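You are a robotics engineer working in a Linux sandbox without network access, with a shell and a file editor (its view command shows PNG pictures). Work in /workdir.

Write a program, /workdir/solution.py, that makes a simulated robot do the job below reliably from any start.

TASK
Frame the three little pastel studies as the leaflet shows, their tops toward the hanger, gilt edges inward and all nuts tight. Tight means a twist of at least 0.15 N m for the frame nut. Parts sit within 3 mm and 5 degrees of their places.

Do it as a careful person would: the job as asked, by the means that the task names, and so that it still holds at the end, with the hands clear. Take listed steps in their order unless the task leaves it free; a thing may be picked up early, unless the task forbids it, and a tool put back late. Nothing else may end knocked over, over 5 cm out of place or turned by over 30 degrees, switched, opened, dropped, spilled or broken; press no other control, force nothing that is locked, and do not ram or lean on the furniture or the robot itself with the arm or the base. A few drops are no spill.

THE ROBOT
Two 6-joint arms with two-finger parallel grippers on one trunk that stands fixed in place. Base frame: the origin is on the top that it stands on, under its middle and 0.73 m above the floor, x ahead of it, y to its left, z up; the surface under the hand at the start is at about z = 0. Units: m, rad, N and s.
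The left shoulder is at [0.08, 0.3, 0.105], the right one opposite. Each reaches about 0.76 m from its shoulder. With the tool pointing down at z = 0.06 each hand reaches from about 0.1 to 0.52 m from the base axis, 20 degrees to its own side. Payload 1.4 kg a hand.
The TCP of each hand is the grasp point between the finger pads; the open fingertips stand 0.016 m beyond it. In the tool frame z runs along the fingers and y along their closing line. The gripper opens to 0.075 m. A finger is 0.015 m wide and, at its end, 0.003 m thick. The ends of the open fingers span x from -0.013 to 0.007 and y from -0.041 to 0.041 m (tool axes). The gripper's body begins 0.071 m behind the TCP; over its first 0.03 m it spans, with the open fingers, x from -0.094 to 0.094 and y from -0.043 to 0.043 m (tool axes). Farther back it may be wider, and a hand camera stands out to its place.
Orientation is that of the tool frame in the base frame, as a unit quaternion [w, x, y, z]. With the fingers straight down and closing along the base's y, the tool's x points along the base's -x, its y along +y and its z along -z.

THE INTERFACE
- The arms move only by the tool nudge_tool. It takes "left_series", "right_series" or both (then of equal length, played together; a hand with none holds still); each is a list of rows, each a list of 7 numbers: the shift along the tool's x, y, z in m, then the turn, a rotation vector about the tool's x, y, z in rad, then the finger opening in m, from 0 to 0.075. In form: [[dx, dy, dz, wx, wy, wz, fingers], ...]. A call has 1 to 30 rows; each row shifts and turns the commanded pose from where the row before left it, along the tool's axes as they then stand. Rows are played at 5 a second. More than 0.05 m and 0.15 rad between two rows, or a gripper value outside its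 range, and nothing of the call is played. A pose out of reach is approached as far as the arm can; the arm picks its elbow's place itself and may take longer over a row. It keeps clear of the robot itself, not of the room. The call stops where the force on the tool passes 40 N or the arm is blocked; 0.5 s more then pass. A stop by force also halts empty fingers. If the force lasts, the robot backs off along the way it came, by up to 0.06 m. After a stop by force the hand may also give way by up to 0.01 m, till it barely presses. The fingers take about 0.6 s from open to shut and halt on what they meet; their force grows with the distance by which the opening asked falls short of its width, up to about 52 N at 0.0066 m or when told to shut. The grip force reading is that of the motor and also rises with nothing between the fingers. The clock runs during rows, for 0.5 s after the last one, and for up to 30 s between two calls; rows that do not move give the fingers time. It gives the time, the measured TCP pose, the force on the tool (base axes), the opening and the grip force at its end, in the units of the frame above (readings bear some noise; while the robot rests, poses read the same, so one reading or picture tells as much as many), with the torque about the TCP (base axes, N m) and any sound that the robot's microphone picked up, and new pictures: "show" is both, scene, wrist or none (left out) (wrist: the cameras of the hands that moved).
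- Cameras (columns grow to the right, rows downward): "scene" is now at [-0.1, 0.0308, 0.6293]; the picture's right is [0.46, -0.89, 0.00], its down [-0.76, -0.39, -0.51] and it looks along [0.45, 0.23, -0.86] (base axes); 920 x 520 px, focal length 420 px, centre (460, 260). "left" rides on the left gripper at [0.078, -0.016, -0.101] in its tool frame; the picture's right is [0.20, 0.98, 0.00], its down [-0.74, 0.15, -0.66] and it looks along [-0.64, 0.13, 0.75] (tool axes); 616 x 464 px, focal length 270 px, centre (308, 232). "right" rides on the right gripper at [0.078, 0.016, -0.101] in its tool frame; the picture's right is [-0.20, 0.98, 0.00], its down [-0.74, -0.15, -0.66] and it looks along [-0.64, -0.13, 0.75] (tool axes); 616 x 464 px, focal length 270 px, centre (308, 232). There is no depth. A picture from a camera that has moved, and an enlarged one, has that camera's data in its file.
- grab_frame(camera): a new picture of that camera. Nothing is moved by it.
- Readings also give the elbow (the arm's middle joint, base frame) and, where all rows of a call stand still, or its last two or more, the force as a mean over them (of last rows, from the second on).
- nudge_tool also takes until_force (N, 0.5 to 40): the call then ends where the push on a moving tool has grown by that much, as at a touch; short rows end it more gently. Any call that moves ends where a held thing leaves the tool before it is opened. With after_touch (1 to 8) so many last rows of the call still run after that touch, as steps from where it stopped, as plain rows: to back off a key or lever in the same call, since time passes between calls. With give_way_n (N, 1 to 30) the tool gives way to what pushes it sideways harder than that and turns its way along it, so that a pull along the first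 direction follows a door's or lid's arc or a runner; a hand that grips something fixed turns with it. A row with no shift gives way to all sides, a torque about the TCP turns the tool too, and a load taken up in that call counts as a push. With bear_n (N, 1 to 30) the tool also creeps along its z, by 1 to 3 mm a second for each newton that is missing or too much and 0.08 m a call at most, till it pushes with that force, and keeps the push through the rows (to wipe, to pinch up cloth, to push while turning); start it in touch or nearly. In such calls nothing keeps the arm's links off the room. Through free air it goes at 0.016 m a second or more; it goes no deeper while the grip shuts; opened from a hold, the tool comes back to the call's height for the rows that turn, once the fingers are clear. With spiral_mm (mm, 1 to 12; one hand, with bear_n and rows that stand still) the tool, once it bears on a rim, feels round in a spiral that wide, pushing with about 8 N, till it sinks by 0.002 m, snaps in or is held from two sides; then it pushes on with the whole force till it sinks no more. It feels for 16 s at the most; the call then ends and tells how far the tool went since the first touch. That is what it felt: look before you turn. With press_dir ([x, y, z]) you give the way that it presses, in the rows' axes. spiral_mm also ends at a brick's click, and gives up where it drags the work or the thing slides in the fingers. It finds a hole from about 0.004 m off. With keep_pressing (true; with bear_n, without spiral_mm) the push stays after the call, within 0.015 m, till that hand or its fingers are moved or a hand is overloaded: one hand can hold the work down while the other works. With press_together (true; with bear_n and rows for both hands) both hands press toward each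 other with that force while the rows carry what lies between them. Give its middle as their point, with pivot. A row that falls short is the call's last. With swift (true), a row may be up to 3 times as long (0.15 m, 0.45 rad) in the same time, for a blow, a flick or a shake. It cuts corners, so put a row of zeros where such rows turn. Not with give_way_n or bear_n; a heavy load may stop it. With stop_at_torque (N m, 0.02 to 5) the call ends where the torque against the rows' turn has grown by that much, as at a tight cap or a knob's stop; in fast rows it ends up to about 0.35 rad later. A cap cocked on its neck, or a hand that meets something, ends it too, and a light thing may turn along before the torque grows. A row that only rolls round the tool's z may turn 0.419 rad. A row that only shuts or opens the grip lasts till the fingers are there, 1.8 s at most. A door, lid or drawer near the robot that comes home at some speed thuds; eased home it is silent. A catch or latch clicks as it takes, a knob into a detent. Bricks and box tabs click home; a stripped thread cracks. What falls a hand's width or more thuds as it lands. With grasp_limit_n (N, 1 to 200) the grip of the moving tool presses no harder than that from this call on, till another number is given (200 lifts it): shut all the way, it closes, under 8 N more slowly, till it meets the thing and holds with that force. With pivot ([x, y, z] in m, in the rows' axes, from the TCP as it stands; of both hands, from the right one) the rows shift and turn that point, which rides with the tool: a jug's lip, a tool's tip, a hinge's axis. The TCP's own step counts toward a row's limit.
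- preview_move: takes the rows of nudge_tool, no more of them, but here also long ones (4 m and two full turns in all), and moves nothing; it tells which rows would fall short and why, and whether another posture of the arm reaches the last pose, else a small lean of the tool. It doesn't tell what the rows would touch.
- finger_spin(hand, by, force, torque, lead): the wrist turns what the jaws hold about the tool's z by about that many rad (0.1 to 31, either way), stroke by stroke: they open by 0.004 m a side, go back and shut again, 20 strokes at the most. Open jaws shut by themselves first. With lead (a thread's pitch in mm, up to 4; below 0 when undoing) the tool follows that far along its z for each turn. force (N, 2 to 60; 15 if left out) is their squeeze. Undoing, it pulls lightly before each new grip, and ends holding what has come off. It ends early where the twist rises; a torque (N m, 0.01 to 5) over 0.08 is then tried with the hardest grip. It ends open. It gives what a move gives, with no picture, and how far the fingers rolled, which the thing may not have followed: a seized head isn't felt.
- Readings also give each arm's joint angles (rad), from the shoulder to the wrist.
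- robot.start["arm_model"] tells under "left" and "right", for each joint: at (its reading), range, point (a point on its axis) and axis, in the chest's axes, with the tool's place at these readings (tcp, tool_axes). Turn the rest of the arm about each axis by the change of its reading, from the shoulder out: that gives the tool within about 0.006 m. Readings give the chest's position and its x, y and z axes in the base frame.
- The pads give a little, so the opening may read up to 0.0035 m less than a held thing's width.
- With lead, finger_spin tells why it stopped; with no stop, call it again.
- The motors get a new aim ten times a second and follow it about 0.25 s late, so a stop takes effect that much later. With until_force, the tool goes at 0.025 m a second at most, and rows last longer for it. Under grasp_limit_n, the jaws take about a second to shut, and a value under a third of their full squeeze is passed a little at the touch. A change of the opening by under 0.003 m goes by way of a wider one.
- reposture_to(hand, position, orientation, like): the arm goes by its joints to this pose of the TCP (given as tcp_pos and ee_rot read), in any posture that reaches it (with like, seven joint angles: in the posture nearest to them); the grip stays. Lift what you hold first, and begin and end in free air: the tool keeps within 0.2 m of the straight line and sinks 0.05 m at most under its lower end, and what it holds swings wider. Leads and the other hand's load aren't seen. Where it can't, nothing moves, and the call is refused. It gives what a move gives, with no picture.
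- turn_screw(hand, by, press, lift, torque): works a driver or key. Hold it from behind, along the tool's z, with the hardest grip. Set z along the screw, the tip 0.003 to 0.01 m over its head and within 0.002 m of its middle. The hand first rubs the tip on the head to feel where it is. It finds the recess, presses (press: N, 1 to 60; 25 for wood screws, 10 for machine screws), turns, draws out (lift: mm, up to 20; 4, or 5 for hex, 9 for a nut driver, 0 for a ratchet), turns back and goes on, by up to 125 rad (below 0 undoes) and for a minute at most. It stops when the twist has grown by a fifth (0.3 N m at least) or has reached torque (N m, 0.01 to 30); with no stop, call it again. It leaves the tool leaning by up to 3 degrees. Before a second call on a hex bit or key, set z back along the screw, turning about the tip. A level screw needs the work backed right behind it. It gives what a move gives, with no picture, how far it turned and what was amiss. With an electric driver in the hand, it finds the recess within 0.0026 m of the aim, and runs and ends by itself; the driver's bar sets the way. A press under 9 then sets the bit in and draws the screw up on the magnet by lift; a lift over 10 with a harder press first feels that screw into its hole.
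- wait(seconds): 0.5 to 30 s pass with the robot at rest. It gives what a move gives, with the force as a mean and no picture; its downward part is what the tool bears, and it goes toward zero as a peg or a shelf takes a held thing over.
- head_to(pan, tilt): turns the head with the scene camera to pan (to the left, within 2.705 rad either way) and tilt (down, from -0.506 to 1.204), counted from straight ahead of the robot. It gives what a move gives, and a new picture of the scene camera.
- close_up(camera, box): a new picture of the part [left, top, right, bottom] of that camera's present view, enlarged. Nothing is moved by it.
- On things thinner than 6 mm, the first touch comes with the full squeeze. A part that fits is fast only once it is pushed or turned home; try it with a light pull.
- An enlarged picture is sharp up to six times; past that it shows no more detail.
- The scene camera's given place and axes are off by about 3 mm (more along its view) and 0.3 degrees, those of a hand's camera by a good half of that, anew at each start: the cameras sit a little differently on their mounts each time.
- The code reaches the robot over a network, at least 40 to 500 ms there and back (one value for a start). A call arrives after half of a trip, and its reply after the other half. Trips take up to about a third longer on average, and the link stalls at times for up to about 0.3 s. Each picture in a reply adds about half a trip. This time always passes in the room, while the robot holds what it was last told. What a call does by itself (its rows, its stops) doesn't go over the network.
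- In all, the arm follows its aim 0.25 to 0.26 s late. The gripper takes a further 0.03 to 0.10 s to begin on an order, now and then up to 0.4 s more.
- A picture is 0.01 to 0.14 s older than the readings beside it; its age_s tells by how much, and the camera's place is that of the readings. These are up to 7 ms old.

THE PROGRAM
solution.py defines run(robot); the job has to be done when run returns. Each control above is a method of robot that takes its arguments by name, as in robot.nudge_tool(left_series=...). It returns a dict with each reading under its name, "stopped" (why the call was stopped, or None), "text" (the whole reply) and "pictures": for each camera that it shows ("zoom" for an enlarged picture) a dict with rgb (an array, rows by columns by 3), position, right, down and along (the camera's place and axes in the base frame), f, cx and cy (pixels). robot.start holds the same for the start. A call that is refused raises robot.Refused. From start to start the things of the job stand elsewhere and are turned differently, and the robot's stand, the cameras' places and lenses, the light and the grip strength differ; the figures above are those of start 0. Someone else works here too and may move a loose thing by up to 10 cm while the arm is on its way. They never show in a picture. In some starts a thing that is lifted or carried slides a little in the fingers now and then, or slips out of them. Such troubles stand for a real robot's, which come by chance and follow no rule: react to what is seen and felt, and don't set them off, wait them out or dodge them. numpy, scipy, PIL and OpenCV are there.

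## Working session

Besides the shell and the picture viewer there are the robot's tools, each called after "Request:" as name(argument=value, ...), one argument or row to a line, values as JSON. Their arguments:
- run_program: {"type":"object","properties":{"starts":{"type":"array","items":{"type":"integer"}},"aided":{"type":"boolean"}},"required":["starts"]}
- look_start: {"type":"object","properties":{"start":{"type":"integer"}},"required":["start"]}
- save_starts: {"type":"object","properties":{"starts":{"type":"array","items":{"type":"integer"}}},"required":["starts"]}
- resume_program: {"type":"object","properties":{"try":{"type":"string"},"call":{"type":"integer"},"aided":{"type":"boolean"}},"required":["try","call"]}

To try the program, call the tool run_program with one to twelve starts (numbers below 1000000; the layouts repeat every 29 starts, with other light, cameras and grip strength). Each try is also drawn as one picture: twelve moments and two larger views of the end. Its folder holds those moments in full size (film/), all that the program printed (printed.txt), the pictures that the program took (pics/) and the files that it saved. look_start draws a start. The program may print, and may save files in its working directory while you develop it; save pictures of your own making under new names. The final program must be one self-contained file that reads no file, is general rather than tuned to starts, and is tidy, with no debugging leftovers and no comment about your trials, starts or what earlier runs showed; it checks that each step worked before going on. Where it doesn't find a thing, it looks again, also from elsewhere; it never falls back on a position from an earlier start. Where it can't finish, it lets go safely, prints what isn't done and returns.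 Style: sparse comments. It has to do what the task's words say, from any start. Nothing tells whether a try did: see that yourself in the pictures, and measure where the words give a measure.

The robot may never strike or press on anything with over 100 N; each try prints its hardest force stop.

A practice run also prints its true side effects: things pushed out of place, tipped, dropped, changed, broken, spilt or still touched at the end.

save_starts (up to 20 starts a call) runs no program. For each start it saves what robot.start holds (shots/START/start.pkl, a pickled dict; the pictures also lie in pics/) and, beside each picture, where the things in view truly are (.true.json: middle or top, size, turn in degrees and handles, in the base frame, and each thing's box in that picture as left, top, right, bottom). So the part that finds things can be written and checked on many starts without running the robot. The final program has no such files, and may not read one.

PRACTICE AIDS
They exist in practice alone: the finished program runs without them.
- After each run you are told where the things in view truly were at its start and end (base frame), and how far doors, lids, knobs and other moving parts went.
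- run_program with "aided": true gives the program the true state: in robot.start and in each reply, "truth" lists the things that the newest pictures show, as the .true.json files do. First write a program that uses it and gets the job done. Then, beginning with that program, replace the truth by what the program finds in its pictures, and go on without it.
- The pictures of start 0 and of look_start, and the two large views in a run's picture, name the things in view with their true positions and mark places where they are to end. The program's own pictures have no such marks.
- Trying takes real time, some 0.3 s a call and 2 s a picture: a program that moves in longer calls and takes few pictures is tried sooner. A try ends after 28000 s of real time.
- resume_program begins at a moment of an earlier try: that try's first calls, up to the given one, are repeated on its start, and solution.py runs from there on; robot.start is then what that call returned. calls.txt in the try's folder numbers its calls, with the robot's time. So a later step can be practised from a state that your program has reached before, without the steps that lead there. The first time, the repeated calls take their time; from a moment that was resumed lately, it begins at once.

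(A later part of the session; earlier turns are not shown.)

```bash
cd /workdir; cat src/h_bench.py src/i_plan.py
```

```text
# ---------------------------------------------------------------- keeping track of the table

KIT = [(BACK, '')] + [(shape, '') for shape in (LONG_SPACER, LONG_MOULDING, SHORT_MOULDING, SHORT_SPACER) for _ in range(2)]
KIT += [(STUDY, name) for name in PAINTINGS] + [(GLAZING, '')] + [(NUT, '')] * 4
HEAD_VIEWS = [(0.25, 0.85), (0.1, 0.75), (0.45, 0.95)]
SWAY = np.array([[0, 0, 0], [1, 0, 0], [-1, 0, 0], [0, 1, 0], [0, -1, 0], [0.7, 0.7, 0], [-0.7, -0.7, 0],
                 [0.7, -0.7, 0], [-0.7, 0.7, 0], [0, 0, 0]])
WHITE_SPOTS = np.array([[x, y, BOARD] for x in (-108, -37, 37, 108) for y in range(-50, 51, 10)]) * MM


class Bench:
    """Where everything is, as the head's and the hand's camera tell."""

    def __init__(self, robot):
        self.robot, self.hand = robot, Hand(robot)
        self.parts = [Body(shape, None, name) for shape, name in KIT]
        self.back, self.leaflet, self.rest = self.parts[0], Body(LEAFLET, None), Body(REST, None)
        self.head = self.wide = self.white = self.held = self.area = None
        self.parking = np.r_[-1.0, self.hand.q[1:]]

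    def known(self, without=()):
        return [b for b in self.parts + [self.leaflet, self.rest] if b.local is not None and b not in without]

    def spare(self):
        return [b for b in self.parts[1:] if not b.seated]

    def corners(self):
        return np.vstack([carry(b.pose, b.shape.corners) for b in self.parts])

    def riders(self, body):
        return [b for b in self.known() if b.rides(body)]

    def agreement(self, body):
        """The support of body with what rides on it, and the share of it that was seen."""
        support, seen = agreement(self.riders(body))
        return support, seen / body.shape.weight.sum()

    def relief(self, *without):
        return Relief([b for b in self.known() if not any(b.rides(w) for w in without if w)], self.hand.chain.foot)

    def turn_head(self, pan, tilt):
        picture = self.robot.head_to(pan=pan, tilt=tilt)['pictures']['scene']
        self.head = Body(None, camera_pose(picture), 'head')
        self.wide = View(picture, self.head)

    def zoom(self, X, margin=12 * MM):
        """An enlarged picture of the points X by the head's camera."""
        uv = self.wide.project(np.vstack([X + margin * d for d in np.vstack([np.eye(3), -np.eye(3)])]))
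        size = np.array(self.wide.rgb.shape[1::-1])
        half = size / 2 * np.clip((np.ptp(uv, axis=0) / size).max(), 1 / 6, 1)
        centre = np.clip((uv.min(0) + uv.max(0)) / 2, half, size - half)
        reply = self.robot.close_up(camera='scene', box=[int(v) for v in np.r_[centre - half, centre + half]])
        return View(reply['pictures']['zoom'], self.head, blockers=self.hand.lumps())

    def wrist_view(self, picture=None):
        picture = picture or self.robot.grab_frame(camera='left')['pictures']['left']
        hand = self.hand
        return View(picture, hand.body, hand.lens, [(hand.body, fingers(hand.width) + [PALM], 2 * MM)])

    def tiles(self):
        (near, far), sides = TABLE
        cuts = np.linspace(near + 0.04, far - 0.02, 4)
        return [self.zoom(np.array([[x, y * 0.85, 0.02] for x in ends for y in sides])) for ends in zip(cuts, cuts[1:])]

    def find(self, views, wanted, rises=()):
        """Searches the whole table for the bodies wanted, also that much higher up; returns those that it doesn't find."""
        for b in wanted:
            b.parent, b.local, b.shape = None, None, NUT if b.shape is TUMBLED_NUT else b.shape
        overhead = Overhead(views, [b for b in [self.leaflet] if b.local is not None])
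        for (shape, name), group in itertools.groupby(wanted, lambda b: (b.shape, b.name)):
            group = list(group)
            if shape is STUDY and self.white is None:
                continue
            heights = [MAT + REST.size[2] * (shape is GLAZING)] + [MAT + rise for rise in rises]
            for trial in search(overhead, group[0], self.known([self.rest]), heights, self.white, 6 + 2 * len(group)):
                foreign = self.area is not None and self.inside(trial.pose[:3, 3]) < -0.1
                if group and not foreign and all(overlap(trial, b) < 0.3 for b in self.known([self.rest])):
                    body = group.pop(0)
                    body.askew = trial.askew or abs(trial.pose[2, 3] - heights[0]) > 2.5 * MM
                    body.shape, body.pose = trial.shape, trial.pose
            if shape is BACK and not group:
                self.white = colour_at(views, carry(self.back.pose, WHITE_SPOTS), [])
        return [b for b in wanted if b.local is None]

    def strays(self, views):
        """Corrects the poses of the loose things; returns those that the views don't show near where they were."""
        things = [b for b in [self.back] + self.spare() if b.local is not None]
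        before = [b.local for b in things]
        fit(views, self.known([self.leaflet]), self.known(), {b: lying(1.5 * MM, 0.7 * DEG) for b in things}, 4 * MM)
        for b, local in zip(things, before):
            support, share = self.agreement(b)
            if support < 0.75 or share < 0.2:
                b.local = local
        return [b for b in things if self.polish(b, views, 1.0) < 0.55]

    def survey_again(self):
        """With the arm out of the way, searches for whatever is lost or has moved."""
        for attempt, (pan, tilt) in enumerate(HEAD_VIEWS[:1] + HEAD_VIEWS[::-1]):
            if attempt:
                self.turn_head(pan, tilt)
            views = self.tiles()
            if attempt:
                fit(views, self.known([self.leaflet]), self.known(), {self.head: loose(4 * MM, 0.35 * DEG)}, 12 * MM, 1000)
            strays = self.strays(views)
            if self.back in strays:
                whole = Body(merged(self.back, [b for b in self.parts if b.seated]), None)
                found = search(Overhead(views, [self.leaflet]), whole, [self.leaflet], [MAT])
                self.back.pose = flat(*found[0].pose[:2, 3], MAT, yaw_of(found[0].pose)) if found else self.back.pose
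                strays = self.strays(views)
            lost = [b for b in self.spare() if b in strays or b.local is None]
            missing = self.find(views, lost, np.array([10, 20, 33, 47]) * MM) + [self.back] * (self.back in strays)
            for b in lost:
                if b.local is not None and not b.askew:
                    b.local[2, 3] = MAT + REST.size[2] * (b.shape is GLAZING)
                    self.refit(b, lying(3 * MM, 1 * DEG), views, 5 * MM)
                    self.polish(b, views)
            if not missing:
                return
        raise Trouble('not found: ' + ', '.join(b.name for b in missing))

    def first_survey(self):
        start_q, start_view = self.hand.q, self.wrist_view(self.robot.start['pictures']['left'])
        self.hand.play([self.parking])
        for pan, tilt in HEAD_VIEWS:
            self.turn_head(pan, tilt)
            views = self.tiles()
            missing = self.find([self.wide], [self.leaflet]) + self.find(views, self.parts)
            if not missing:
                break
        else:
            raise Trouble('not found: ' + ', '.join(b.name for b in missing))
        for b in self.parts:
            b.local[2, 3], b.askew = MAT + REST.size[2] * (b.shape is GLAZING), False
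        priors = {b: lying(6 * MM, 2 * DEG) for b in self.parts}
        fit(views, self.parts, self.known(), {self.head: loose(4 * MM, 0.35 * DEG), **priors}, 5 * MM)
        for b in self.parts:
            self.polish(b, views)
        fit([self.wide], [self.leaflet], [self.leaflet], {self.leaflet: lying(6 * MM, 1 * DEG)}, 12 * MM, 200)
        self.rest.pose = raised(next(b for b in self.parts if b.shape is GLAZING).pose, -REST.size[2])
        self.refit(self.rest, lying(4 * MM, 1.5 * DEG), views, 8 * MM)
        self.mark_area()
        q, self.hand.q = self.hand.q, start_q
        self.look(views=[start_view])
        self.hand.q = q
        self.hand.body.pose = self.hand.calibration.pose(q)

    def mark_area(self):
        """The parts were laid out within a rectangle that is square to the leaflet; there is mat all over it."""
        axes = about_z(yaw_of(self.leaflet.pose))[:2, :2]
        corners = self.corners()[:, :2] @ axes
        self.area = axes, corners.min(0), corners.max(0)

    def inside(self, X):
        """How far the points X are within that rectangle."""
        axes, low, high = self.area
        return np.minimum(X[..., :2] @ axes - low, high - X[..., :2] @ axes).min(-1)

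    def look(self, free=None, views=None):
        """Fits the hand, and the bodies in free {body: covariance}, to views; the first is by the hand's camera."""
        hand, free = self.hand, free or {}
        views = views or [self.wrist_view()]
        parts = self.known([self.leaflet])
        still = [b for b in parts if not b.rides(hand.body)]
        doubt = hand.calibration.doubt(hand.q)
        reach = min(3.5 * np.sqrt(doubt[:3, :3].trace() / 3 + doubt[3:, 3:].trace() * 0.003), 35 * MM)
        for way in SWAY:  # a lone nut is found only from nearby
            hand.body.pose = hand.calibration.pose(hand.q)
            hand.body.pose = moved(hand.pose, views[0].pose[:3, :3] @ way * 9 * MM)
            cov = fit(views[:1], still, self.known(), {hand.body: doubt}, reach, int(reach / MM) ** 2 * 6)
            support, seen = agreement(still)
            if support > 0.75 or seen > 70:
                break
        if free:
            doubt = 25 * cov + loose(1 * MM, 0.3 * DEG)
            spread = max(np.sqrt(c[0, 0] + c[5, 5] * b.shape.size[0] ** 2 / 4) for b, c in free.items())
            reach = np.clip(2.5 * spread, 4 * MM, 30 * MM)
            cov = fit(views, parts, self.known(), {hand.body: doubt, **free}, reach, int(reach / MM) ** 2 * 10)
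        support, seen = agreement(still)
        if support > 0.65 and seen > 25:
            hand.calibration.learn(hand.q, hand.pose, cov[:6, :6])
        hand.body.pose = hand.calibration.pose(hand.q)
        return support, cov

    def refit(self, body, doubt, views, reach):
        fit(views, self.riders(body), self.known(), {body: doubt}, reach, int(reach / MM) ** 2 * 10)

    def polish(self, body, views, unseen=0.0):
        """Tries farther off for a body that has matched poorly. Returns its support, or unseen if it is hidden."""
        before, (support, share) = body.local, self.agreement(body)
        if support < 0.82:
            self.refit(body, lying(7 * MM, 2.5 * DEG), views, 16 * MM)
            better, shown = self.agreement(body)
            log('polish', body.name, '%.2f/%.2f -> %.2f/%.2f' % (support, share, better, shown), fd(gap(before, body.local)))
            if better > max(support + 0.08, 0.7) and shown > 0.15:
                return better
            body.local = before
        return support if share > 0.1 else unseen

    def study(self, body, doubt, unseen=0.0):
        """Fits body to pictures by both cameras; tells whether they bear it out."""
        views = [self.wrist_view(), self.zoom(carry(body.pose, body.shape.corners))]
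        self.look({body: doubt}, views)
        return body is self.held or self.polish(body, views, unseen) > 0.55
# ---------------------------------------------------------------- where parts go and how to hold them

DOWN = np.diag([-1.0, 1.0, -1.0])
FINGER_END = np.array([[6, 0, 17], [-3, 0, 17], [-14, 0, 2]]) * MM
PAD = np.array([0, 0, 10 * MM])
BACK_OFF = frame(None, [0, 0, -32 * MM])
BITE, SHEET_OPENING, SHEET_TILT = 18 * MM, 28 * MM, 4 * DEG
NUT_OPENING, STROKE = 38 * MM, np.arange(119, -120, -7) * DEG
HOOK = 22 * MM


class Slot:
    """A place on the back. entry is the height over it at which the part first meets its guide."""

    def __init__(self, stage, shape, x, y, z, yaw, entry, name=''):
        self.stage, self.shape, self.name, self.entry = stage, shape, name or shape.name, entry * MM
        turns = range(0, 360, {NUT: 20, LONG_SPACER: 180, SHORT_SPACER: 180, GLAZING: 180}.get(shape, 360))
        self.poses = np.array([flat(x * MM, y * MM, z * MM, (yaw + t) * DEG) for t in turns])
        self.part, self.tight, self.turns = None, shape is not NUT, 0.0

    @property
    def done(self):
        return self.part is not None and self.tight

    @property
    def ledge(self):
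        """The height at which the part may catch on the end of the studs' thread."""
        return self.entry - (STUD_TOP - THREAD_END) * MM


def make_slots():
    slots = [Slot(0, STUDY, x, 0, BOARD - POCKET_DEPTH, 0, POCKET_DEPTH, name) for name, x in POCKETS.items()]
    slots += [Slot(1, LONG_SPACER, 0, y, BOARD, 0, STUD_TOP - BOARD) for y in both(68)]
    slots += [Slot(2, SHORT_SPACER, x, 0, BOARD, 90, PIN_TOP - BOARD) for x in both(125)]
    slots += [Slot(3, GLAZING, 0, 0, 30, 0, STUD_TOP - 30)]
    slots += [Slot(4, LONG_MOULDING, 0, y, 33, 180 * (y > 0), STUD_TOP - 33) for y in both(68)]
    slots += [Slot(5, SHORT_MOULDING, x, 0, 33, np.sign(x) * 90, STUD_TOP - 40) for x in both(125)]
    return slots + [Slot(6, NUT, x, y, 47, 0, STUD_TOP - 47) for x, y in STUDS]


def girth(shape):
    return shape.size[{STUDY: 0, GLAZING: 2}.get(shape, 1)]


def marks_of(shape):
    """The points of a part that have to meet their places."""
    return shape.holes if len(shape.holes) else shape.corners[shape.corners[:, 2] == 0]


def sole_of(shape):
    """Points that cover a part's footprint, just off the ground."""
    return np.unique((part_skin(shape) * [1, 1, 0] / (4 * MM)).round(), axis=0) * 4 * MM + 3 * MM * UP


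def hanging(pose, marks, heights):
    """pose, raised and tipped so that its marks are about that much higher."""
    z, along, across = np.linalg.lstsq(np.c_[np.ones(len(marks)), marks[:, :2]], heights, rcond=None)[0]
    return pose @ frame(turn([across, -along, 0]), z * UP)


def straddle(shape, yaw, along, pitch, roll=0.0):
    """The hand across a part, with the lower finger's end just over the part's underside."""
    R = spin(0, roll) @ spin(1, pitch) @ DOWN
    lowest = (FINGER_END @ R.T)[:, 2].min() - abs(np.sin(roll)) * girth(shape) / 2
    p = np.array([along, 0, 0]) - R @ PAD
    p[2] = (4.5 * MM if shape in (STUDY, NUT) else 3 * MM) - lowest - abs(roll) * 15 * MM
    return flat(0, 0, 0, yaw) @ frame(R, p)


def pinch(yaw, along, slant, flip, tilt):
    """The hand on a long edge of the glazing, tilted along that edge."""
    edge = np.array([along, GLAZING.size[1] / 2, GLAZING.size[2] / 2])
    z, y = np.array([np.sin(slant), -np.cos(slant), 0]), UP * flip
    level = frame(np.c_[np.cross(y, z), y, z], edge + (BITE - FINGER_END[0, 2]) * z)
    return flat(0, 0, 0, yaw) @ swung(level, [tilt, 0, 0], edge + BITE / 2 * z)


class Grips:
    """Hand poses in a part's frame, as it is taken and as it is then held, and what speaks against each."""

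    def __init__(self, taken, held, costs):
        self.taken, self.held, self.costs = np.array(taken), np.array(held), np.array(costs)

    def __getitem__(self, some):
        return Grips(self.taken[some], self.held[some], self.costs[some])
< truncated lines 289-370 >
...g = SHEET_OPENING if shape is GLAZING else min(girth(shape) + spare, 75 * MM)
            if self.fits(relief, np.array([pose, pose @ BACK_OFF]), opening).all():
                return opening

    def takeable(self, part, dragging=False, without=None):
        """The grips that the arm reaches and has room for."""
        options = grips(part.shape, dragging)
        picks = part.pose @ options.taken
        options = Grips(options.taken, options.held, options.costs + self.strain(picks, picks @ BACK_OFF))
        options = options[np.isfinite(options.costs)]
        if not len(options.costs):
            return options
        relief, picks = self.bench.relief(part, without), part.pose @ options.taken
        opening = SHEET_OPENING if part.shape is GLAZING else girth(part.shape) + 7 * MM
        return options[self.fits(relief, picks, opening) & self.fits(relief, picks @ BACK_OFF, opening)]

    def placings(self, slot, options, backs):
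        """For each pose of the back, each release and each grip: the hand's pose and its cost."""
        places, costs = releases(slot)
        hands = backs[:, None, None] @ (places[:, None] @ [leaning(slot.shape, M) @ M for M in options.held])
        return hands, self.strain(hands, raised(hands, slot.entry + 12 * MM)) + options.costs + costs[:, None]

    def placing(self, slot, part):
        """The best way to bring part to slot: cost, grip and the release on the back; or None."""
        options = self.takeable(part)
        if not len(options.costs):
            return None
        hands, costs = (v[0] for v in self.placings(slot, options, self.bench.back.pose[None]))
        order = np.argsort(costs + self.whim * self.rng.random(costs.shape), axis=None)[:min(100, np.isfinite(costs).sum())]
        relief = self.bench.relief(part) if len(order) else None
        for r, g in zip(*np.unravel_index(order, costs.shape)):
            if self.fits(relief, raised(hands[r, g], 8 * MM * (part.shape is GLAZING)), girth(part.shape) + 6 * MM):
                return costs[r, g], options[g], releases(slot)[0][r] @ leaning(part.shape, options.held[g])

    def circling(self, slot, backs):
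        """For each pose of the back: the upright hand at the nut in slot, turned step by step."""
        centres = (backs @ slot.poses[0])[:, :3, 3]
        hands = np.tile(straddle(NUT, 0, 0, 0), (len(backs), len(STROKE), 1, 1))
        hands[..., :3, :3] = spin(2, self.bearing(centres)[:, None] + STROKE) @ DOWN
        hands[..., :3, 3] += centres[:, None]
        return hands

    def stroke(self, slot):
        """The hand's poses for the longest good stroke that tightens the nut in slot; or None."""
        hands = self.circling(slot, self.bench.back.pose[None])[0]
        costs, relief = self.strain(hands, raised(hands, 20 * MM)), self.bench.relief(slot.part)
        tips, rest = relief.hand(hands, NUT_OPENING)
        costs[(tips < 0) | (rest < 12 * MM)] = np.inf
        runs = [((costs[k:k + n] - 1.8).sum(), k, n) for n in range(12, 26) for k in range(len(hands) - n + 1)]
        cost, k, n = min(runs)
        return hands[k:k + n] if np.isfinite(cost) else None

    def poke(self, spot, part):
        """The best pose of the shut hand with its tip on spot, or None."""
        options = np.array(list(itertools.product(range(0, 360, 15), range(-55, 66, 5)))) * DEG
        poses = spin(2, self.bearing(spot)) @ spin(1, -options[:, 1]) @ spin(2, options[:, 0]) @ DOWN
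        poses = np.array([frame(R) for R in poses])
        ends = spread_over(poses, hand_skin(0)[0])
        poses[:, :3, 3] = spot - np.take_along_axis(ends, ends[..., 2].argmin(1)[:, None, None], 1)[:, 0]
        costs = self.strain(poses, raised(poses, 20 * MM)) + options[:, 1] ** 2 + 0.2 * wrap(options[:, 0]) ** 2
        relief = self.bench.relief(part)
        for k in np.argsort(costs)[:min(60, np.isfinite(costs).sum())]:
            if self.fits(relief, raised(poses[k], 1 * MM), 0):
                return poses[k]

    def raking(self, nut):
        """How to draw a far nut nearer with the flat of a finger: the hand's pose behind it and the stroke; or None."""
        relief, centre, ways = self.bench.relief(nut), nut.pose[:3, 3], []
        for angle, pitch, side in itertools.product(range(-60, 61, 10), range(46, 61, 2), both(1)):
            heading = spin(2, self.bearing(centre) + angle * DEG)
            R = heading @ spin(1, -pitch * DEG) @ spin(2, side * np.pi / 2) @ DOWN
            tip = centre + heading @ [HOOK, 0, NUT.size[2] - 2 * MM]
            pose = frame(R, tip - R @ [-1 * MM, side * 3 * MM, FINGER_END[0, 2]])
            cost = self.strain(pose, raised(pose, 15 * MM)) + (pitch / 25) ** 2 + (angle / 40) ** 2
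            ways += [(cost - length / 40, pose, -length * MM * heading[:, 0]) for length in (70, 45, 25) if np.isfinite(cost)]
        for cost, pose, stroke in sorted(ways, key=lambda way: way[0]):
            soles = spread_over(between(nut.pose, moved(nut.pose, stroke), 6 * MM), sole_of(NUT))
            hands = raised(between(moved(pose, stroke), pose), -5 * MM)
            if relief.above(soles).min() > 0 and self.fits(relief, hands, 0).all():
                return pose, stroke

    def slide_for(self, load, handles, worth, checked):
        """How to slide load to a better pose: the part to hold, the grip and the end pose; or None.

        worth rates many poses roughly, checked rates one with all that may stand in the way."""
        relief, start, sole = self.bench.relief(load), load.pose, sole_of(load.shape)
        steps = self.rng.uniform(-1, 1, (6000, 3)) * [0.35, 0.2, 2.0] * self.rng.uniform(0, 1, (6000, 3)) ** 1.5
        ends = np.array([moved(start, [x, y, 0, 0, 0, a * (load.shape is not NUT)]) for x, y, a in steps])
        ends = ends[self.bench.inside(spread_over(ends, load.shape.corners)).min(1) > -10 * MM]
        ends = ends[self.bench.inside(ends[:, :3, 3]) > 20 * MM]
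        ends = np.array(list(itertools.islice((M for M in ends if relief.above(carry(M, sole)) > 0), 700)) or [start])
        effort = np.array([norm(gap(start, M) * [1, 1, 0, 0, 0, load.shape.size[0] / 2]) for M in ends])
        rough, now = worth(ends), min(worth(start[None])[0], checked(start))
        choices = [(part, self.takeable(part, True)) for part in handles]
        best, tried = (0, None), 0
        for k in np.argsort(effort - rough):
            if rough[k] - effort[k] - now <= best[0] or tried > 25:
                break
            way = between(start, ends[k], 6 * MM)
            if relief.above(spread_over(way, sole), False).min() < 0:
                continue
            cost, part, grip = min((self.handle_for(load, part, options, way, relief) for part, options in choices),
                                   key=lambda r: r[0])
            if rough[k] - effort[k] - now - 0.05 * cost > best[0]:
                tried += 1
                gain = min(rough[k], checked(ends[k])) - effort[k] - now - 0.05 * cost
                best = max(best, (gain, (part, grip, ends[k])), key=lambda r: r[0])
        return best[1]

    def handle_for(self, load, part, options, way, relief):
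        """The best grip on part to lead load along way; one that has to twist little is better."""
        hands = way[::-4, None] @ (inv(load.pose) @ part.pose @ options.held)
        d, spread = gap(load.pose, way[-1]), norm(load.shape.size[:2]) / 3.6
        arms = hands[..., :3, 3] - way[::-4, None, :3, 3]
        twist = (spread ** 2 * d[5] - np.cross(arms, d[:3])[..., 2]) / np.hypot(norm(d[:3]), spread * d[5])
        costs = options.costs + self.strain(hands).max(0) + (np.abs(twist).max(0) / 0.06) ** 2
        for g in np.argsort(costs)[:min(12, np.isfinite(costs).sum())]:
            if self.fits(relief, hands[:, g], girth(part.shape) + 7 * MM).all():
                return costs[g], part, options[g]
        return np.inf, None, None

    def fetching(self, part, slots):
        """A slide that brings part to where it can be taken up for one of the slots."""
        options = grips(part.shape)
        costs = np.min([self.placings(slot, options, self.bench.back.pose[None])[1][0].min(0) for slot in slots], 0)
        options = Grips(options.taken, options.held, costs) if np.isfinite(costs).any() else options
        options = options.best(40)
        relief, opening = self.bench.relief(part), girth(part.shape) + 12 * MM

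        def worth(poses, checked=False):
            picks = poses[:, None] @ options.taken
            costs = self.strain(picks, picks @ BACK_OFF) + options.costs
            if checked:
                costs[~(self.fits(relief, picks, opening) & self.fits(relief, picks @ BACK_OFF, opening))] = np.inf
            cost, far = costs.min(1), norm(poses[:, :2, 3] - self.hand.chain.foot[:2])
            return np.where(np.isfinite(cost), 3 - 0.2 * np.minimum(cost, 8), -3 * np.abs(far - 0.35))

        return self.slide_for(part, [part], worth, lambda pose: worth(pose[None], True)[0])

    def shifting(self, slots, handles):
        """A slide of the back after which as many of the slots as may be can be filled, in their order."""
        bench, start = self.bench, self.bench.back.pose
        parts = {slot: [p for p in bench.spare() if p.name == slot.name] for slot in slots}
        options = {part: self.takeable(part, without=bench.back) for part in bench.spare()}
        far = {part: self.takeable(part, True, bench.back) for part, some in options.items() if awkward(part, some)}
        outline = Relief([b for b in bench.parts if b.rides(bench.back)])

        def tally(cost_of):
            worth, alive = 0, True
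            for _, group in itertools.groupby(slots, lambda slot: slot.stage):
                costs = np.array([cost_of(slot) for slot in group])
                worth = worth + (alive * np.isfinite(costs) * (1 - 0.08 * np.minimum(costs, 8))).sum(0)
                alive = alive & np.isfinite(costs).all(0)
                if not np.any(alive):
                    break
            return worth

        def blocked(part, some, backs):
            """For each pose of the back and each grip: whether the back is in the way of the hand or of what it drags."""
            X = spread_over(part.pose @ some.taken, hand_skin(30)[1])
            X = np.take_along_axis(X, np.argsort(X[..., 2])[:, :400:6, None], 1)
            if part in far:
                X = np.hstack([X, np.tile(carry(part.pose, sole_of(part.shape)[::20]), (len(X), 1, 1))])
                X = np.hstack([X + self.homeward(part) * share for share in (0, 0.5, 1)])
            return np.array([outline.above(spread_over(start @ inv(M), X)) for M in backs]) < 2 * MM

        def rough_cost(slot, backs):
            if slot.shape is NUT:
                hands = self.circling(slot, backs)
                return np.sort(self.strain(hands, raised(hands, 20 * MM)))[:, :18].mean(1)
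            part = max(parts[slot], key=lambda p: len(options[p].costs))
            some = (grips(slot.shape) if part in far else options[part]).best(100)
            costs = self.placings(slot, some, backs)[1].min(1)
            costs[blocked(part, far[part].best(20), backs).all(1) if part in far else blocked(part, some, backs)] = np.inf
            return costs.min(1, initial=np.inf)

        def draggable(part):
            some = self.takeable(part, True)
            return len(some.costs) and not blocked(part, some, [bench.back.pose]).all() or part.shape is NUT and self.raking(part)

        def exact_cost(slot):
            if slot.shape is NUT:
                way = self.stroke(slot)
                return (25 - len(way)) / 6 if way is not None and (slot.part or any(map(draggable, parts[slot]))) else np.inf
            ways = [self.placing(slot, part) for part in parts[slot]]
            return min([np.inf] + [way[0] for way in ways if way] + [2.0 for p in parts[slot] if p in far and draggable(p)])

        def checked(back):
            bench.back.pose = back
            worth = tally(exact_cost)
            bench.back.pose = start
            return worth

        return self.slide_for(bench.back, handles, lambda backs: tally(lambda slot: rough_cost(slot, backs)), checked)

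    def lifted(self, q, height):
        """The angles nearest to q that have the hand at least that high."""
        calibration, chain = self.hand.calibration, self.hand.chain
        M = calibration.model(calibration.x, q)
        M[2, 3] = max(M[2, 3], height)
        for _ in range(8):
            q, stretch = calibration.solve(M)
            M[:2, 3] += unit(M[:2, 3] - chain.foot[:2]) * (max(-calibration.self_room(q), 0) - max(9 * MM - stretch, 0))
        return np.clip(q, chain.low + 2 * DEG, chain.high - 2 * DEG)

    def headroom(self, relief, a, b, opening, closest, wide):
        """The least clearance of hand and load between the angles a and b; closest is allowed toward the robot itself."""
        calibration, load = self.hand.calibration, self.bench.held
        line = np.linspace(a, b, int(norm(b - a) / 0.035) + 2)
        if calibration.self_room(line).min() < closest:
            return -1.0
        poses = calibration.model(calibration.x, line)
        if wide:
            poses[:, 2, 3] -= 0.035 * norm(poses[:, :2, 3] - self.hand.chain.foot[:2]) ** 2  # the arm trails when lifting
        tips, rest = hand_skin(int(round(opening / MM)))
        near = tips if load is None else np.vstack([tips, carry(load.local, part_skin(load.shape))])
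        near, rest = spread_over(poses, near), spread_over(poses, rest)
        strays = near[..., 2].min() - MAT - 10 * MM if wide else np.inf  # a flat part may have been moved into the way
        return min(relief.above(near, wide).min(), relief.above(rest).min(), strays)

    def route(self, goal, opening):
        """Joint angles that lead over everything to the angles goal, as low as is safe."""
        calibration, start = self.hand.calibration, self.hand.q
        relief, best = self.bench.relief(self.bench.held), (-np.inf, None)
        closest = min(calibration.self_room(start), calibration.self_room(goal), 0) - 2 * MM
        middle = calibration.solve(frame(DOWN, self.hand.chain.foot + [0.28, -0.03, 0]))[0]
        middle[5] = (start[5] + goal[5]) / 2
        for detour in ([], [middle]):
            for height in np.arange(0.04, 0.22, 0.012):
                path = [start] + [self.lifted(q, height) for q in [start] + detour + [goal]] + [goal]
                ends = min(self.headroom(relief, a, b, opening, closest, False) for a, b in (path[:2], path[-2:]))
                room = min(self.headroom(relief, a, b, opening, closest, True) for a, b in zip(path[1:-2], path[2:-1]))
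                room = min(room - 10 * MM, ends + 1 * MM)
                if room > 0:
                    return path[1:]
                best = max(best, (room, path[1:]), key=lambda r: r[0])
        if best[0] < -12 * MM:
            raise Trouble('no free way')
        return best[1]
```

```bash
cd /workdir; cat src/j_job.py
```

```text
# ---------------------------------------------------------------- the job

SLIDE = np.diag([1.5 * MM, 0.4 * MM, 1 * MM, 0.3 * DEG, 4 * DEG, 0.3 * DEG]) ** 2
SAG = np.diag([0, 0, 4 * MM, 0, 0, 0]) ** 2
TWIST, NUT_RUN, PITCH = 0.22, 5 * MM, 0.8 * MM
SEARCH = np.array([[x, y, 0] for x, y in ((0, 0), (0, 0), (0, 0), (1, 0), (-1, 0), (0, 1), (0, -1), (0, 0))]) * MM


class Job:
    def __init__(self, robot):
        self.bench = Bench(robot)
        self.hand, self.plan, self.slots = self.bench.hand, Planner(self.bench), make_slots()
        self.hold = self.origin = None

    def travel(self, goal, opening=None):
        hand = self.hand
        hand.trim = np.zeros(6)
        wide = hand.width if self.bench.held else max(hand.width, opening or 0)
        path = self.plan.route(hand.calibration.joints(goal), wide)
        steps = [15 * MM] + [(22 if self.bench.held else 35) * MM] * (len(path) - 2) + [10 * MM]
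        hand.must(path, opening, step=steps, still=3)

    def warm_up(self):
        """A few looks from safely high up, to learn the arm's errors."""
        hand = self.hand
        for yaw, pitch, reach in ((0, 0, 0.3), (-80, 0, 0.27), (0, 25, 0.45), (80, 0, 0.35)):
            spot = np.r_[hand.chain.foot[:2] + reach * np.array([0.97, -0.24]), 0.125]
            q = hand.calibration.joints(frame(spin(2, yaw * DEG) @ spin(1, -pitch * DEG) @ DOWN, spot))
            hand.must([q], still=3)
            self.bench.look()

    def reach_for(self, part, grip, load):
        """Brings the open fingers round part, which rides on load or is it."""
        bench, hand = self.bench, self.hand
        opening = self.plan.opening_for(bench.relief(part), part.pose @ grip.taken, part.shape)
        if not opening:
            raise Trouble(f'no room for the fingers at the {part.name}')
        self.travel(part.pose @ grip.taken @ BACK_OFF, opening)
        if not bench.study(load, loose(5 * MM, 4 * DEG) if load.askew else lying(2 * MM, 1 * DEG)):
            raise Trouble(f'the {part.name} is not where it was')
        goal = part.pose @ grip.taken
        if part.shape is GLAZING:
            hand.settle(goal @ BACK_OFF, PAD[None], 1.5 * MM, 0, 4)
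            hand.go(between(hand.pose, goal), step=8 * MM)
            hand.settle(goal, PAD[None], 1.5 * MM, 0, 3)
        else:
            hand.go(between(hand.pose, raised(goal, 4 * MM)), step=10 * MM)
            hand.settle(goal, PAD[None], 1.2 * MM, 4 * MM, 5)
        log('around', part.name, fd(gap(goal, hand.pose)))

    def scoop(self, sheet, grip):
        """Lifts the glazing's edge on the lower finger till it lies along the fingers."""
        hand = self.hand
        angle = 0.6 * norm(turn_of(grip.taken[:3, :3] @ grip.held[:3, :3].T))
        goal = sheet.pose @ tipped(grip.held, angle, REST.size[1] / 2) @ grip.held
        hand.go(between(hand.pose, raised(goal, 8 * MM)), step=6 * MM)
        hand.settle(goal, PAD[None], 3 * MM, 0, 3)
        log('scooped', fd(gap(goal, hand.pose))); truth('glaz')

    def take(self, part, grip, load=None):
        """Shuts the fingers on part; load is what then comes along."""
        bench, hand, load = self.bench, self.hand, load or part
        self.reach_for(part, grip, load)
        if part.shape is GLAZING:
            self.scoop(part, grip)
        hand.grip(0)
        log('grip', part.name, hand.width, fd(gap(part.pose @ grip.held, hand.pose)))
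        if abs(hand.width - girth(part.shape) + 1 * MM) > 4 * MM:
            raise Trouble(f'missed the {part.name}')
        if part.shape is GLAZING:
            part.pose = hand.pose @ inv(grip.held)
        elif part is load:
            bench.study(part, lying(1.5 * MM, 1 * DEG, 0.2 * MM, 0.1 * DEG))
        self.origin, load.askew = load.pose, False
        load.attach(hand.body)
        bench.held, self.hold = load, load.local

    def let_go(self, part, spare=7 * MM):
        """Opens the fingers and draws them out."""
        bench, hand = self.bench, self.hand
        if bench.held:
            bench.held.attach(None)
            bench.held = None
        hand.grip(girth(part.shape) + spare)
        away = hand.pose @ BACK_OFF
        if part.shape is GLAZING:
            # Sinking on the way out lowers the sheet's edge with the wedge of the lower finger.
            away = raised(swung(away, 3 * DEG * unit(np.cross(UP, away[:3, 2])), away[:3, 3]), -7 * MM)
        hand.go(between(hand.pose, away), step=12 * MM)

    def slide(self, load, part, grip, end):
        """Holds part and leads load over the mat to end."""
        bench, hand = self.bench, self.hand
        self.take(part, grip, load)
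        load.attach(None)
        bench.held = None
        hold = inv(part.pose) @ hand.pose
        last = np.inf
        for _ in range(10):
            load.pose = flat(*load.pose[:2, 3], MAT, yaw_of(load.pose))
            left = gap(load.pose, end)
            way = norm(left[:2]) + abs(left[5]) * load.shape.size[0] / 2
            log('sliding', load.name, fmt(load.pose), 'left', fd(left), hand.force, hand.torque, hand.width)
            if way < (5 if load is bench.back else 12) * MM or way > last - 1 * MM:
                break
            last = way
            leg = moved(load.pose, left * min(1, (0.05 if load is bench.back else 0.15) / way))
            before, aims = hand.pose, [M @ inv(load.pose) @ hand.pose for M in between(load.pose, leg)]
            hand.go([raised(M, (part.pose @ hold)[2, 3] - M[2, 3]) for M in aims], step=8 * MM)
            load.pose = hand.pose @ inv(before) @ load.pose
            load.pose = flat(*load.pose[:2, 3], MAT, yaw_of(load.pose))
            if not bench.study(load, lying(3 * MM, 3 * DEG), 1.0) or abs(hand.width - girth(part.shape)) > 5 * MM:
                raise Trouble(f'the {load.name} did not follow')
        self.let_go(part)
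        bench.study(load, lying(3 * MM, 1.5 * DEG))

    def rake(self, nut, hook, stroke):
        """Draws a nut over the mat with the shut fingers laid over its far edge."""
        bench, hand = self.bench, self.hand
        self.travel(raised(hook, 20 * MM), 0)
        offset = hook[:3, 3] - nut.pose[:3, 3]
        for rise in (10 * MM, 0):
            if not bench.study(nut, lying(2 * MM, 1 * DEG)):
                raise Trouble('the nut is not where it was')
            hook = frame(hook[:3, :3], nut.pose[:3, 3] + offset)
            hand.settle(raised(hook, 5 * MM), PAD[None], 2 * MM, rise, 7)
        log('over nut', fd(gap(hook, hand.pose)), hand.force)
        hand.go([raised(hook, -9 * MM)], step=3 * MM)
        log('on nut', fd(gap(hook, hand.pose)), hand.force)
        before = hand.pose[:3, 3]
        hand.go(raised(between(hook, moved(hook, stroke)), -9 * MM), step=4 * MM)
        log('raked', fd(gap(moved(hook, stroke), hand.pose)), hand.force)
        nut.pose = moved(nut.pose, (hand.pose[:3, 3] - before) * [1, 1, 0])
        hand.trim = np.zeros(6)
        hand.go([raised(hand.pose, 35 * MM)], step=6 * MM, still=2)
        if not bench.study(nut, lying(6 * MM, 1 * DEG)):
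            raise Trouble('the nut did not follow')

    def inspect(self, slot):
        """Measures the held part against the back with both cameras; the part may have slid in the fingers."""
        bench, part, back = self.bench, self.bench.held, self.bench.back
        spots = np.vstack([carry(part.pose, part.shape.corners), carry(back.pose @ slot.poses[0], part.shape.corners)])
        views = [bench.wrist_view(), bench.zoom(spots)]
        part.local = self.hold
        support, _ = bench.look({back: lying(2 * MM, 0.7 * DEG), part: loose(0.4 * MM, 0.25 * DEG)}, views)
        if support < 0.65:
            raise Trouble('lost sight of the frame')
        if part.support < 0.85:
            kept, agreed, part.local = part.local, part.support, self.hold
            before = views[0].project(carry(part.pose, part.shape.corners))
            bench.refit(part, in_axes(self.hand.pose, SLIDE) + SAG, views, 20 * MM)
            pixels = norm(views[0].project(carry(part.pose, part.shape.corners)) - before).max()
            log('slip?', fd(gap(self.hold, part.local)), agreed, part.support, pixels)
            if part.support > agreed + 0.05 and pixels > 2.5:
                self.hold = part.local
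            else:
                part.local, part.support = kept, agreed
        if part.support < 0.6:
            raise Trouble(f'lost sight of the {part.name} in the hand')

    def hand_for(self, place, height=0.0):
        """The hand's pose that has the held part that high over the pose place on the back."""
        return raised(self.bench.back.pose @ place, height) @ inv(self.bench.held.local)

    def offsets(self, place, height=0.0):
        """How far the held part's marks are from there."""
        part = self.bench.held
        marks = marks_of(part.shape)
        return carry(part.pose, marks) - carry(raised(self.bench.back.pose @ place, height), marks)

    def line_up(self, slot, place, height, tolerance):
        """From a little higher, brings the held part to that height over place."""
        hand, part = self.hand, self.bench.held
        for attempt in range(3):
            hand.settle(self.hand_for(place, height), carry(part.local, marks_of(part.shape)), tolerance,
                        0 if attempt else 4 * MM, 5)
            before = self.offsets(place, height)
            if attempt and norm(surprise[:, :2]).max() < 1.5 * MM and norm(before[:, :2]).max() < 1.5 * tolerance:
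                return
            self.inspect(slot)
            miss = self.offsets(place, height)
            surprise = miss - before
            log('lined up', mm(miss))
            if norm(miss[:, :2]).max() < tolerance and np.abs(miss[:, 2]).max() < 2 * MM:
                return

    def seat_study(self, slot, place):
        bench, hand, part = self.bench, self.hand, self.bench.held
        inward = np.sign(place[:3, 2] * [1, 1, 0])
        start = moved(place, -2 * MM * inward)
        self.line_up(slot, start, slot.entry + 3 * MM, 0.8 * MM)
        hand.go([self.hand_for(start, -1.5 * MM)], step=2 * MM)
        log('down', fd(gap(bench.back.pose @ place, part.pose)), hand.force)
        for push in np.array([[2.5, 3, 0], [4.5, 5, 0], [5, 6.5, 0], [5, 8, 0]]) * MM:
            hand.go([self.hand_for(moved(place, push * inward), -1.5 * MM)], step=1.5 * MM)
            reached = (gap(place, inv(bench.back.pose) @ part.pose)[:3] * inward)[:2]
            log('slid', mm(reached), hand.force)
            if (reached > [-1.5 * MM, 1 * MM]).all():
                break

    def touch_down(self, slot, place, shift, height, tolerance):
        """Lowers the held part, that far off place, onto its guides; returns how high over their tips it then is."""
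        entry, aim = slot.entry, moved(place, shift)
        self.line_up(slot, aim, entry + height, tolerance)
        for depth in (8 * MM, 12 * MM):
            self.hand.go([self.hand_for(aim, entry - depth)], step=2.5 * MM)
            heights = self.offsets(place, entry)[:, 2]
            log('   read', mm(self.offsets(place, entry)))
            if heights.max() < -5 * MM and height < 5 * MM or heights.mean() > -1.5 * MM:
                break
        if slot.shape is NUT and heights.max() > -4 * MM and height < 5 * MM:
            self.shake_down(aim, entry - 7 * MM, entry - 9 * MM, 2.5 * MM)
            log('   swayed', mm(self.offsets(place, entry)))
        self.inspect(slot)
        log('   seen', mm(self.offsets(place, entry)))
        truth(slot.name)
        return self.offsets(place, entry)[:, 2].max()

    def lift_off(self, camera, error):
        """Lifts the held part off a guide's tip, which has told how much farther from camera it is than was thought."""
        hand, part = self.hand, self.bench.held
        sight = unit(part.pose[:3, 3] - camera[:3, 3])
        part.pose = moved(part.pose, sight / max(-sight[2], 0.4) * error)
        self.hold, hand.trim = part.local, np.zeros(6)
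        hand.go([raised(hand.pose, 8 * MM)], step=4 * MM)

    def engage(self, slot, place):
        """Lowers the held part till its holes have taken the guides."""
        bench, hand = self.bench, self.hand
        if slot.shape is NUT:
            # Only the hand's camera sees a nut; set down beside its bore, it feels the height of the stud.
            top = self.touch_down(slot, place, 5 * MM * (inv(bench.back.pose) @ hand.pose)[:3, 1], 8 * MM, 1.5 * MM)
            if top < -8 * MM:
                raise Trouble('the nut is not over its stud')
            self.lift_off(hand.pose @ hand.lens, top)
        for shift in SEARCH:
            top = self.touch_down(slot, place, shift, 3 * MM, (0.8 if slot.shape is NUT else 0.6) * MM)
            if top < -3.3 * MM:
                return
            self.lift_off(hand.pose @ hand.lens if slot.shape is NUT else bench.head.pose,
                          0.7 * np.clip(top + 0.5 * MM, -3 * MM, 3 * MM))
        raise Trouble(f'the {slot.name} does not go on')

    def shake_down(self, place, start, end, width):
        """Lowers the held part while swaying it to and fro across its guides."""
        heights = np.maximum(np.linspace(start, 3 * end - 2 * start, len(SWAY)), end)
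        self.hand.go([self.hand_for(moved(place, width * way), z) for way, z in zip(SWAY, heights)], step=4 * MM)

    def thread(self, slot, place):
        hand = self.hand
        self.engage(slot, place)
        hand.trim = np.zeros(6)
        if slot.shape is NUT:
            return
        ledge = slot.ledge
        for width in (2.5, 3.5, 2.5, 4.5) if ledge > 12 * MM else ():
            hand.settle(self.hand_for(place, ledge + 3 * MM), PAD[None], 1 * MM, 0, 2)
            self.shake_down(place, ledge + 2 * MM, ledge - 7 * MM, width * MM)
            log('   ledge read', mm(self.offsets(place, ledge)))
            self.inspect(slot)
            log('   ledge seen', mm(self.offsets(place, ledge)))
            if self.offsets(place, ledge)[:, 2].max() < -2.5 * MM:
                break
        else:
            if ledge > 12 * MM:
                return
        for _ in range(4):
            height = self.offsets(place)[:, 2].mean()
            if height < 1.5 * MM:
                break
            self.shake_down(place, height, max(height - 14 * MM, -4 * MM), (2.5 if ledge < 12 * MM else 1) * MM)
            log('down', mm(self.offsets(place)), hand.force)

    def check_seat(self, slot, part, nominal):
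        """Measures a part that was let go on its guides; returns how far its marks are from their places."""
        bench, marks = self.bench, marks_of(part.shape)
        part.attach(bench.back)
        guesses, part.local = [part.local], nominal
        views = [bench.wrist_view(), bench.zoom(carry(bench.back.pose, BACK.corners))]
        bench.look({bench.back: lying(2 * MM, 1 * DEG), part: loose(0.7 * MM, 0.3 * DEG)}, views)
        best = part.support + 0.03 * (part.shape is not STUDY), part.local
        if part.shape is STUDY:
            guesses, doubt = [nominal], loose(1.5 * MM, 2 * DEG)
        else:
            guesses += [hanging(nominal, marks, np.array(heights))
                        for heights in itertools.product((0, max(slot.ledge, 4 * MM)), repeat=len(marks))]
            doubt = in_axes(part.pose, np.diag([0.6 * MM, 0.6 * MM, 3 * MM, 1.5 * DEG, 1.5 * DEG, 0.3 * DEG]) ** 2)
        for part.local in guesses:
            bench.refit(part, doubt, views, 6 * MM)
            log('      guess', mm(carry(part.local, marks)[:, 2] - nominal[2, 3]), '%.2f %d' % (part.support, part.seen))
            if part.support > best[0] or part.shape is STUDY:
                best = part.support, part.local
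        part.support, part.local = best
        log('SEATED?', slot.name, mm(carry(part.local, marks) - carry(nominal, marks)), '%.2f %d' % (part.support, part.seen))
        truth(part.name)
        if part.support < 0.6:
            raise Trouble(f'lost sight of the {part.name}')
        return carry(part.local, marks) - carry(nominal, marks)

    def press_home(self, part, hole):
        """Rubs a part to and fro with shut fingers, near a hole that hangs on its guide."""
        bench, hand = self.bench, self.hand
        spot = hole - np.sign(hole) * [min(45 * MM, abs(hole[0])), 0, 0] + part.shape.size * UP
        poke = self.plan.poke(carry(part.pose, spot), part)
        if poke is None:
            raise Trouble(f'no way to press on the {part.name}')
        self.travel(raised(poke, 14 * MM), 0)
        bench.look()
        hand.settle(raised(poke, 3 * MM), PAD[None], 1.5 * MM, 4 * MM, 4)
        strokes = SWAY * [14 * MM, min(14 * MM, part.shape.size[1] / 2), 0] @ part.pose[:3, :3].T
        hand.go([moved(raised(poke, -7 * MM), stroke) for stroke in strokes], step=5 * MM)
        hand.go([raised(poke, 25 * MM)], step=10 * MM, still=1)

    def place(self, slot, part, grip, place):
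        bench, hand = self.bench, self.hand
        self.take(part, grip)
        hand.go([raised(hand.pose, 12 * MM)], step=8 * MM)
        self.travel(self.hand_for(place, slot.entry + (16 if part.shape is NUT else 12) * MM))
        if part.shape is GLAZING:
            bench.study(part, loose(3 * MM, 1.2 * DEG))
            self.hold = part.local
        self.inspect(slot)
        (self.seat_study if part.shape is STUDY else self.thread)(slot, place)
        self.let_go(part)
        nominal = min(slot.poses, key=lambda M: norm(gap(M, place)))
        for _ in range(5):
            miss = self.check_seat(slot, part, nominal)
            if part.shape is STUDY:
                # A study that rests on its pocket's rim is taken up again, if the fingers get at it.
                good = norm(miss).max() < 2.8 * MM or norm(miss.mean(0)) < 3 * MM and not self.plan.placing(slot, part)
            else:
                good = miss[:, 2].max() < (9 if part.shape is NUT else 2.2) * MM and norm(miss[:, :2]).max() < 3.5 * MM
            if good:
                slot.part, part.seated = part, True
                play = gap(nominal, part.local) * [1, 1, 0, 0, 0, 1] * min(1, 1 * MM / norm(miss[:, :2]).max())
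                part.local = raised(moved(nominal, play), NUT_RUN * (part.shape is NUT))
            if good or part.shape in (STUDY, NUT):
                return
            self.press_home(part, part.shape.holes[miss[:, 2].argmax()])

    def tighten(self, slot, way):
        """Turns the nut down stroke by stroke along way, till it holds against TWIST at the very start of one."""
        bench, hand, nut = self.bench, self.hand, slot.part
        self.travel(way[0] @ BACK_OFF, NUT_OPENING)
        first, snug = slot.turns, False
        for count in range(60):
            if count % 5 == 0:
                if not bench.study(bench.back, lying(2 * MM, 1.5 * DEG)):
                    raise Trouble('lost sight of the frame')
                way[:, :2, 3] = (bench.back.pose @ slot.poses[0])[:2, 3]
                hand.go(between(hand.pose, raised(way[0], 2 * MM)), step=10 * MM)
                hand.settle(raised(way[0], 2 * MM), PAD[None], 1.2 * MM, 0, 3)
                hand.trim = np.zeros(6)
            hand.grip(0)
            if abs(hand.width - girth(NUT) + 1 * MM) > 3.5 * MM:
                slot.part, nut.seated = None, False
                raise Trouble('the nut is not on its stud')
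            free = not snug and slot.turns < 5
            stop = hand.play([hand.calibration.joints(M) for M in (way[:0:-2][::-1] if free else way[1:])],
                             step=(8 if snug else 35) * MM, stop_at_torque=TWIST, swift=free)
            reached = int(np.argmin([norm(gap(M, hand.pose)[3:]) for M in way]))
            log('stroke', count, reached, stop, hand.torque, hand.force, fd(gap(way[reached], hand.pose)), fmt(bench.back.pose))
            hand.grip(NUT_OPENING)
            if stop and 'torque' not in stop:
                raise Trouble(f'the arm stopped: {stop}')
            slot.turns += (STROKE[0] - STROKE[reached]) / (2 * np.pi)
            nut.local = raised(slot.poses[0], max(NUT_RUN - slot.turns * PITCH, 0))
            slot.tight, snug = bool(stop) and snug and reached < 4, bool(stop)
            if slot.tight or slot.turns > first + 12:
                break
            hand.go(raised(way[:reached + 1:3][::-1], 2 * MM), still=1, swift=True)
        hand.go(between(hand.pose, hand.pose @ BACK_OFF), step=12 * MM)
        if slot.tight and slot.turns * PITCH < 0.8 * NUT_RUN:
            slot.tight = self.check_seat(slot, nut, slot.poses[0])[0, 2] < 2.5 * MM
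        log('TIGHT', slot.tight, slot.turns)
        if not slot.tight:
            raise Trouble('the nut does not get tight')
        nut.local = slot.poses[0]

    def fetch(self, slots, anyway=False):
        """Brings nearer a part for one of the slots that is hard to take up; tells whether it did."""
        bench, plan = self.bench, self.plan
        distance = lambda part: norm(part.pose[:3, 3] - self.hand.chain.foot)
        for part in sorted(bench.spare(), key=distance):
            mine = [slot for slot in slots if slot.name == part.name]
            if not mine or part.shape is GLAZING or part.parent or not (anyway or awkward(part, plan.takeable(part))):
                continue
            way = plan.fetching(part, mine)
            if way:
                log('PLAN fetch', part.name, fmt(part.pose), fmt(way[2]), fmt(way[1].taken))
                self.slide(part, *way)
                return True
            way = plan.raking(part) if part.shape is NUT and distance(part) > 0.48 else None
            if way:
                log('PLAN rake', fmt(part.pose), fmt(way[0]), mm(way[1]))
                self.rake(part, *way)
                return True
        return False

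    def next_step(self):
        """Fills or tightens one of the slots that are due, or else makes that possible."""
        bench, plan = self.bench, self.plan
        slots = [slot for slot in self.slots if not slot.done]
        due = [slot for slot in slots if slot.stage == slots[0].stage and (slot.shape is not NUT or plan.stroke(slot) is not None)]
        for slot in due:
            if slot.part:
                log('PLAN tighten', fmt(slot.poses[0]), len(plan.stroke(slot)))
                return self.tighten(slot, plan.stroke(slot))
        ways = [(way, slot, part) for slot in due for part in bench.spare() if part.name == slot.name
                for way in [plan.placing(slot, part)] if way]
        best = min(ways, key=lambda w: (w[2].parent is None, w[0][0]), default=None)
        if (not best or best[0][0] > 3) and self.fetch(due):
            return
        if best:
            (cost, grip, place), slot, part = best
            log('PLAN place', slot.name, cost, fmt(grip.taken), fmt(place))
            return self.place(slot, part, grip, place)
        handles = [b for b in bench.parts if b.seated and b.shape in (LONG_SPACER, LONG_MOULDING, SHORT_MOULDING)]
        way = plan.shifting(slots, handles) if handles else None
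        if way:
            log('PLAN shift', fmt(bench.back.pose), fmt(way[2]), way[0].name, fmt(way[0].local), fmt(way[1].taken))
            self.slide(bench.back, *way)
        elif not self.fetch(due, True):
            raise Trouble(f'no way to bring the {slots[0].name} to its place')

    def put_back(self, part):
        """Returns the held part to where it was taken from."""
        hand, goal = self.hand, self.origin @ inv(part.local)
        hand.go([raised(hand.pose, 12 * MM)], step=6 * MM)
        self.travel(raised(goal, 12 * MM))
        hand.settle(goal, PAD[None], 2 * MM, 10 * MM, 7)
        self.let_go(part)

    def withdraw(self):
        """Empties the hand without dropping anything and takes the arm out of the way."""
        bench, hand, part = self.bench, self.hand, self.bench.held
        hand.rebase()
        if part and hand.width > 1 * MM:
            with contextlib.suppress(Trouble):
                self.put_back(part)
        if bench.held:
            part.attach(None)
            part.local, bench.held = part.local if hand.width > 1 * MM else None, None
        if hand.opening < 1 * MM < hand.width:
            hand.play([], hand.width + 10 * MM, still=1)
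        hand.play([self.plan.lifted(hand.q, hand.pose[2, 3] + 30 * MM)], step=10 * MM)
        hand.play([self.plan.lifted(q, 0.16) for q in (hand.q, bench.parking)], still=3)

    def work(self):
        bench, setbacks = self.bench, 0
        bench.first_survey()
        self.warm_up()
        for _ in range(90):
            if all(slot.done for slot in self.slots):
                return
            try:
                if setbacks:
                    self.withdraw()
                    bench.survey_again()
                elif strays := bench.strays([bench.zoom(bench.corners())]):
                    raise Trouble(f'the {strays[0].name} has moved')
                self.next_step()
                step_done(self)
                setbacks = 0
            except Trouble as trouble:
                print('Setback:', trouble)
                setback(self, trouble)
                setbacks += 1
                if setbacks > 6:
                    raise
            self.plan.whim = 0.01 + 0.3 * setbacks


def run(robot):
    job = Job(robot)
    try:
        job.work()
    except (Trouble, robot.Refused) as trouble:
        print('Giving up:', trouble)
    job.withdraw()
    left = [slot.name if slot.part is None else 'tightening a nut' for slot in job.slots if not slot.done]
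    print('Not done: ' + ', '.join(left) if left else 'The studies are framed and all four nuts are tight.')
```

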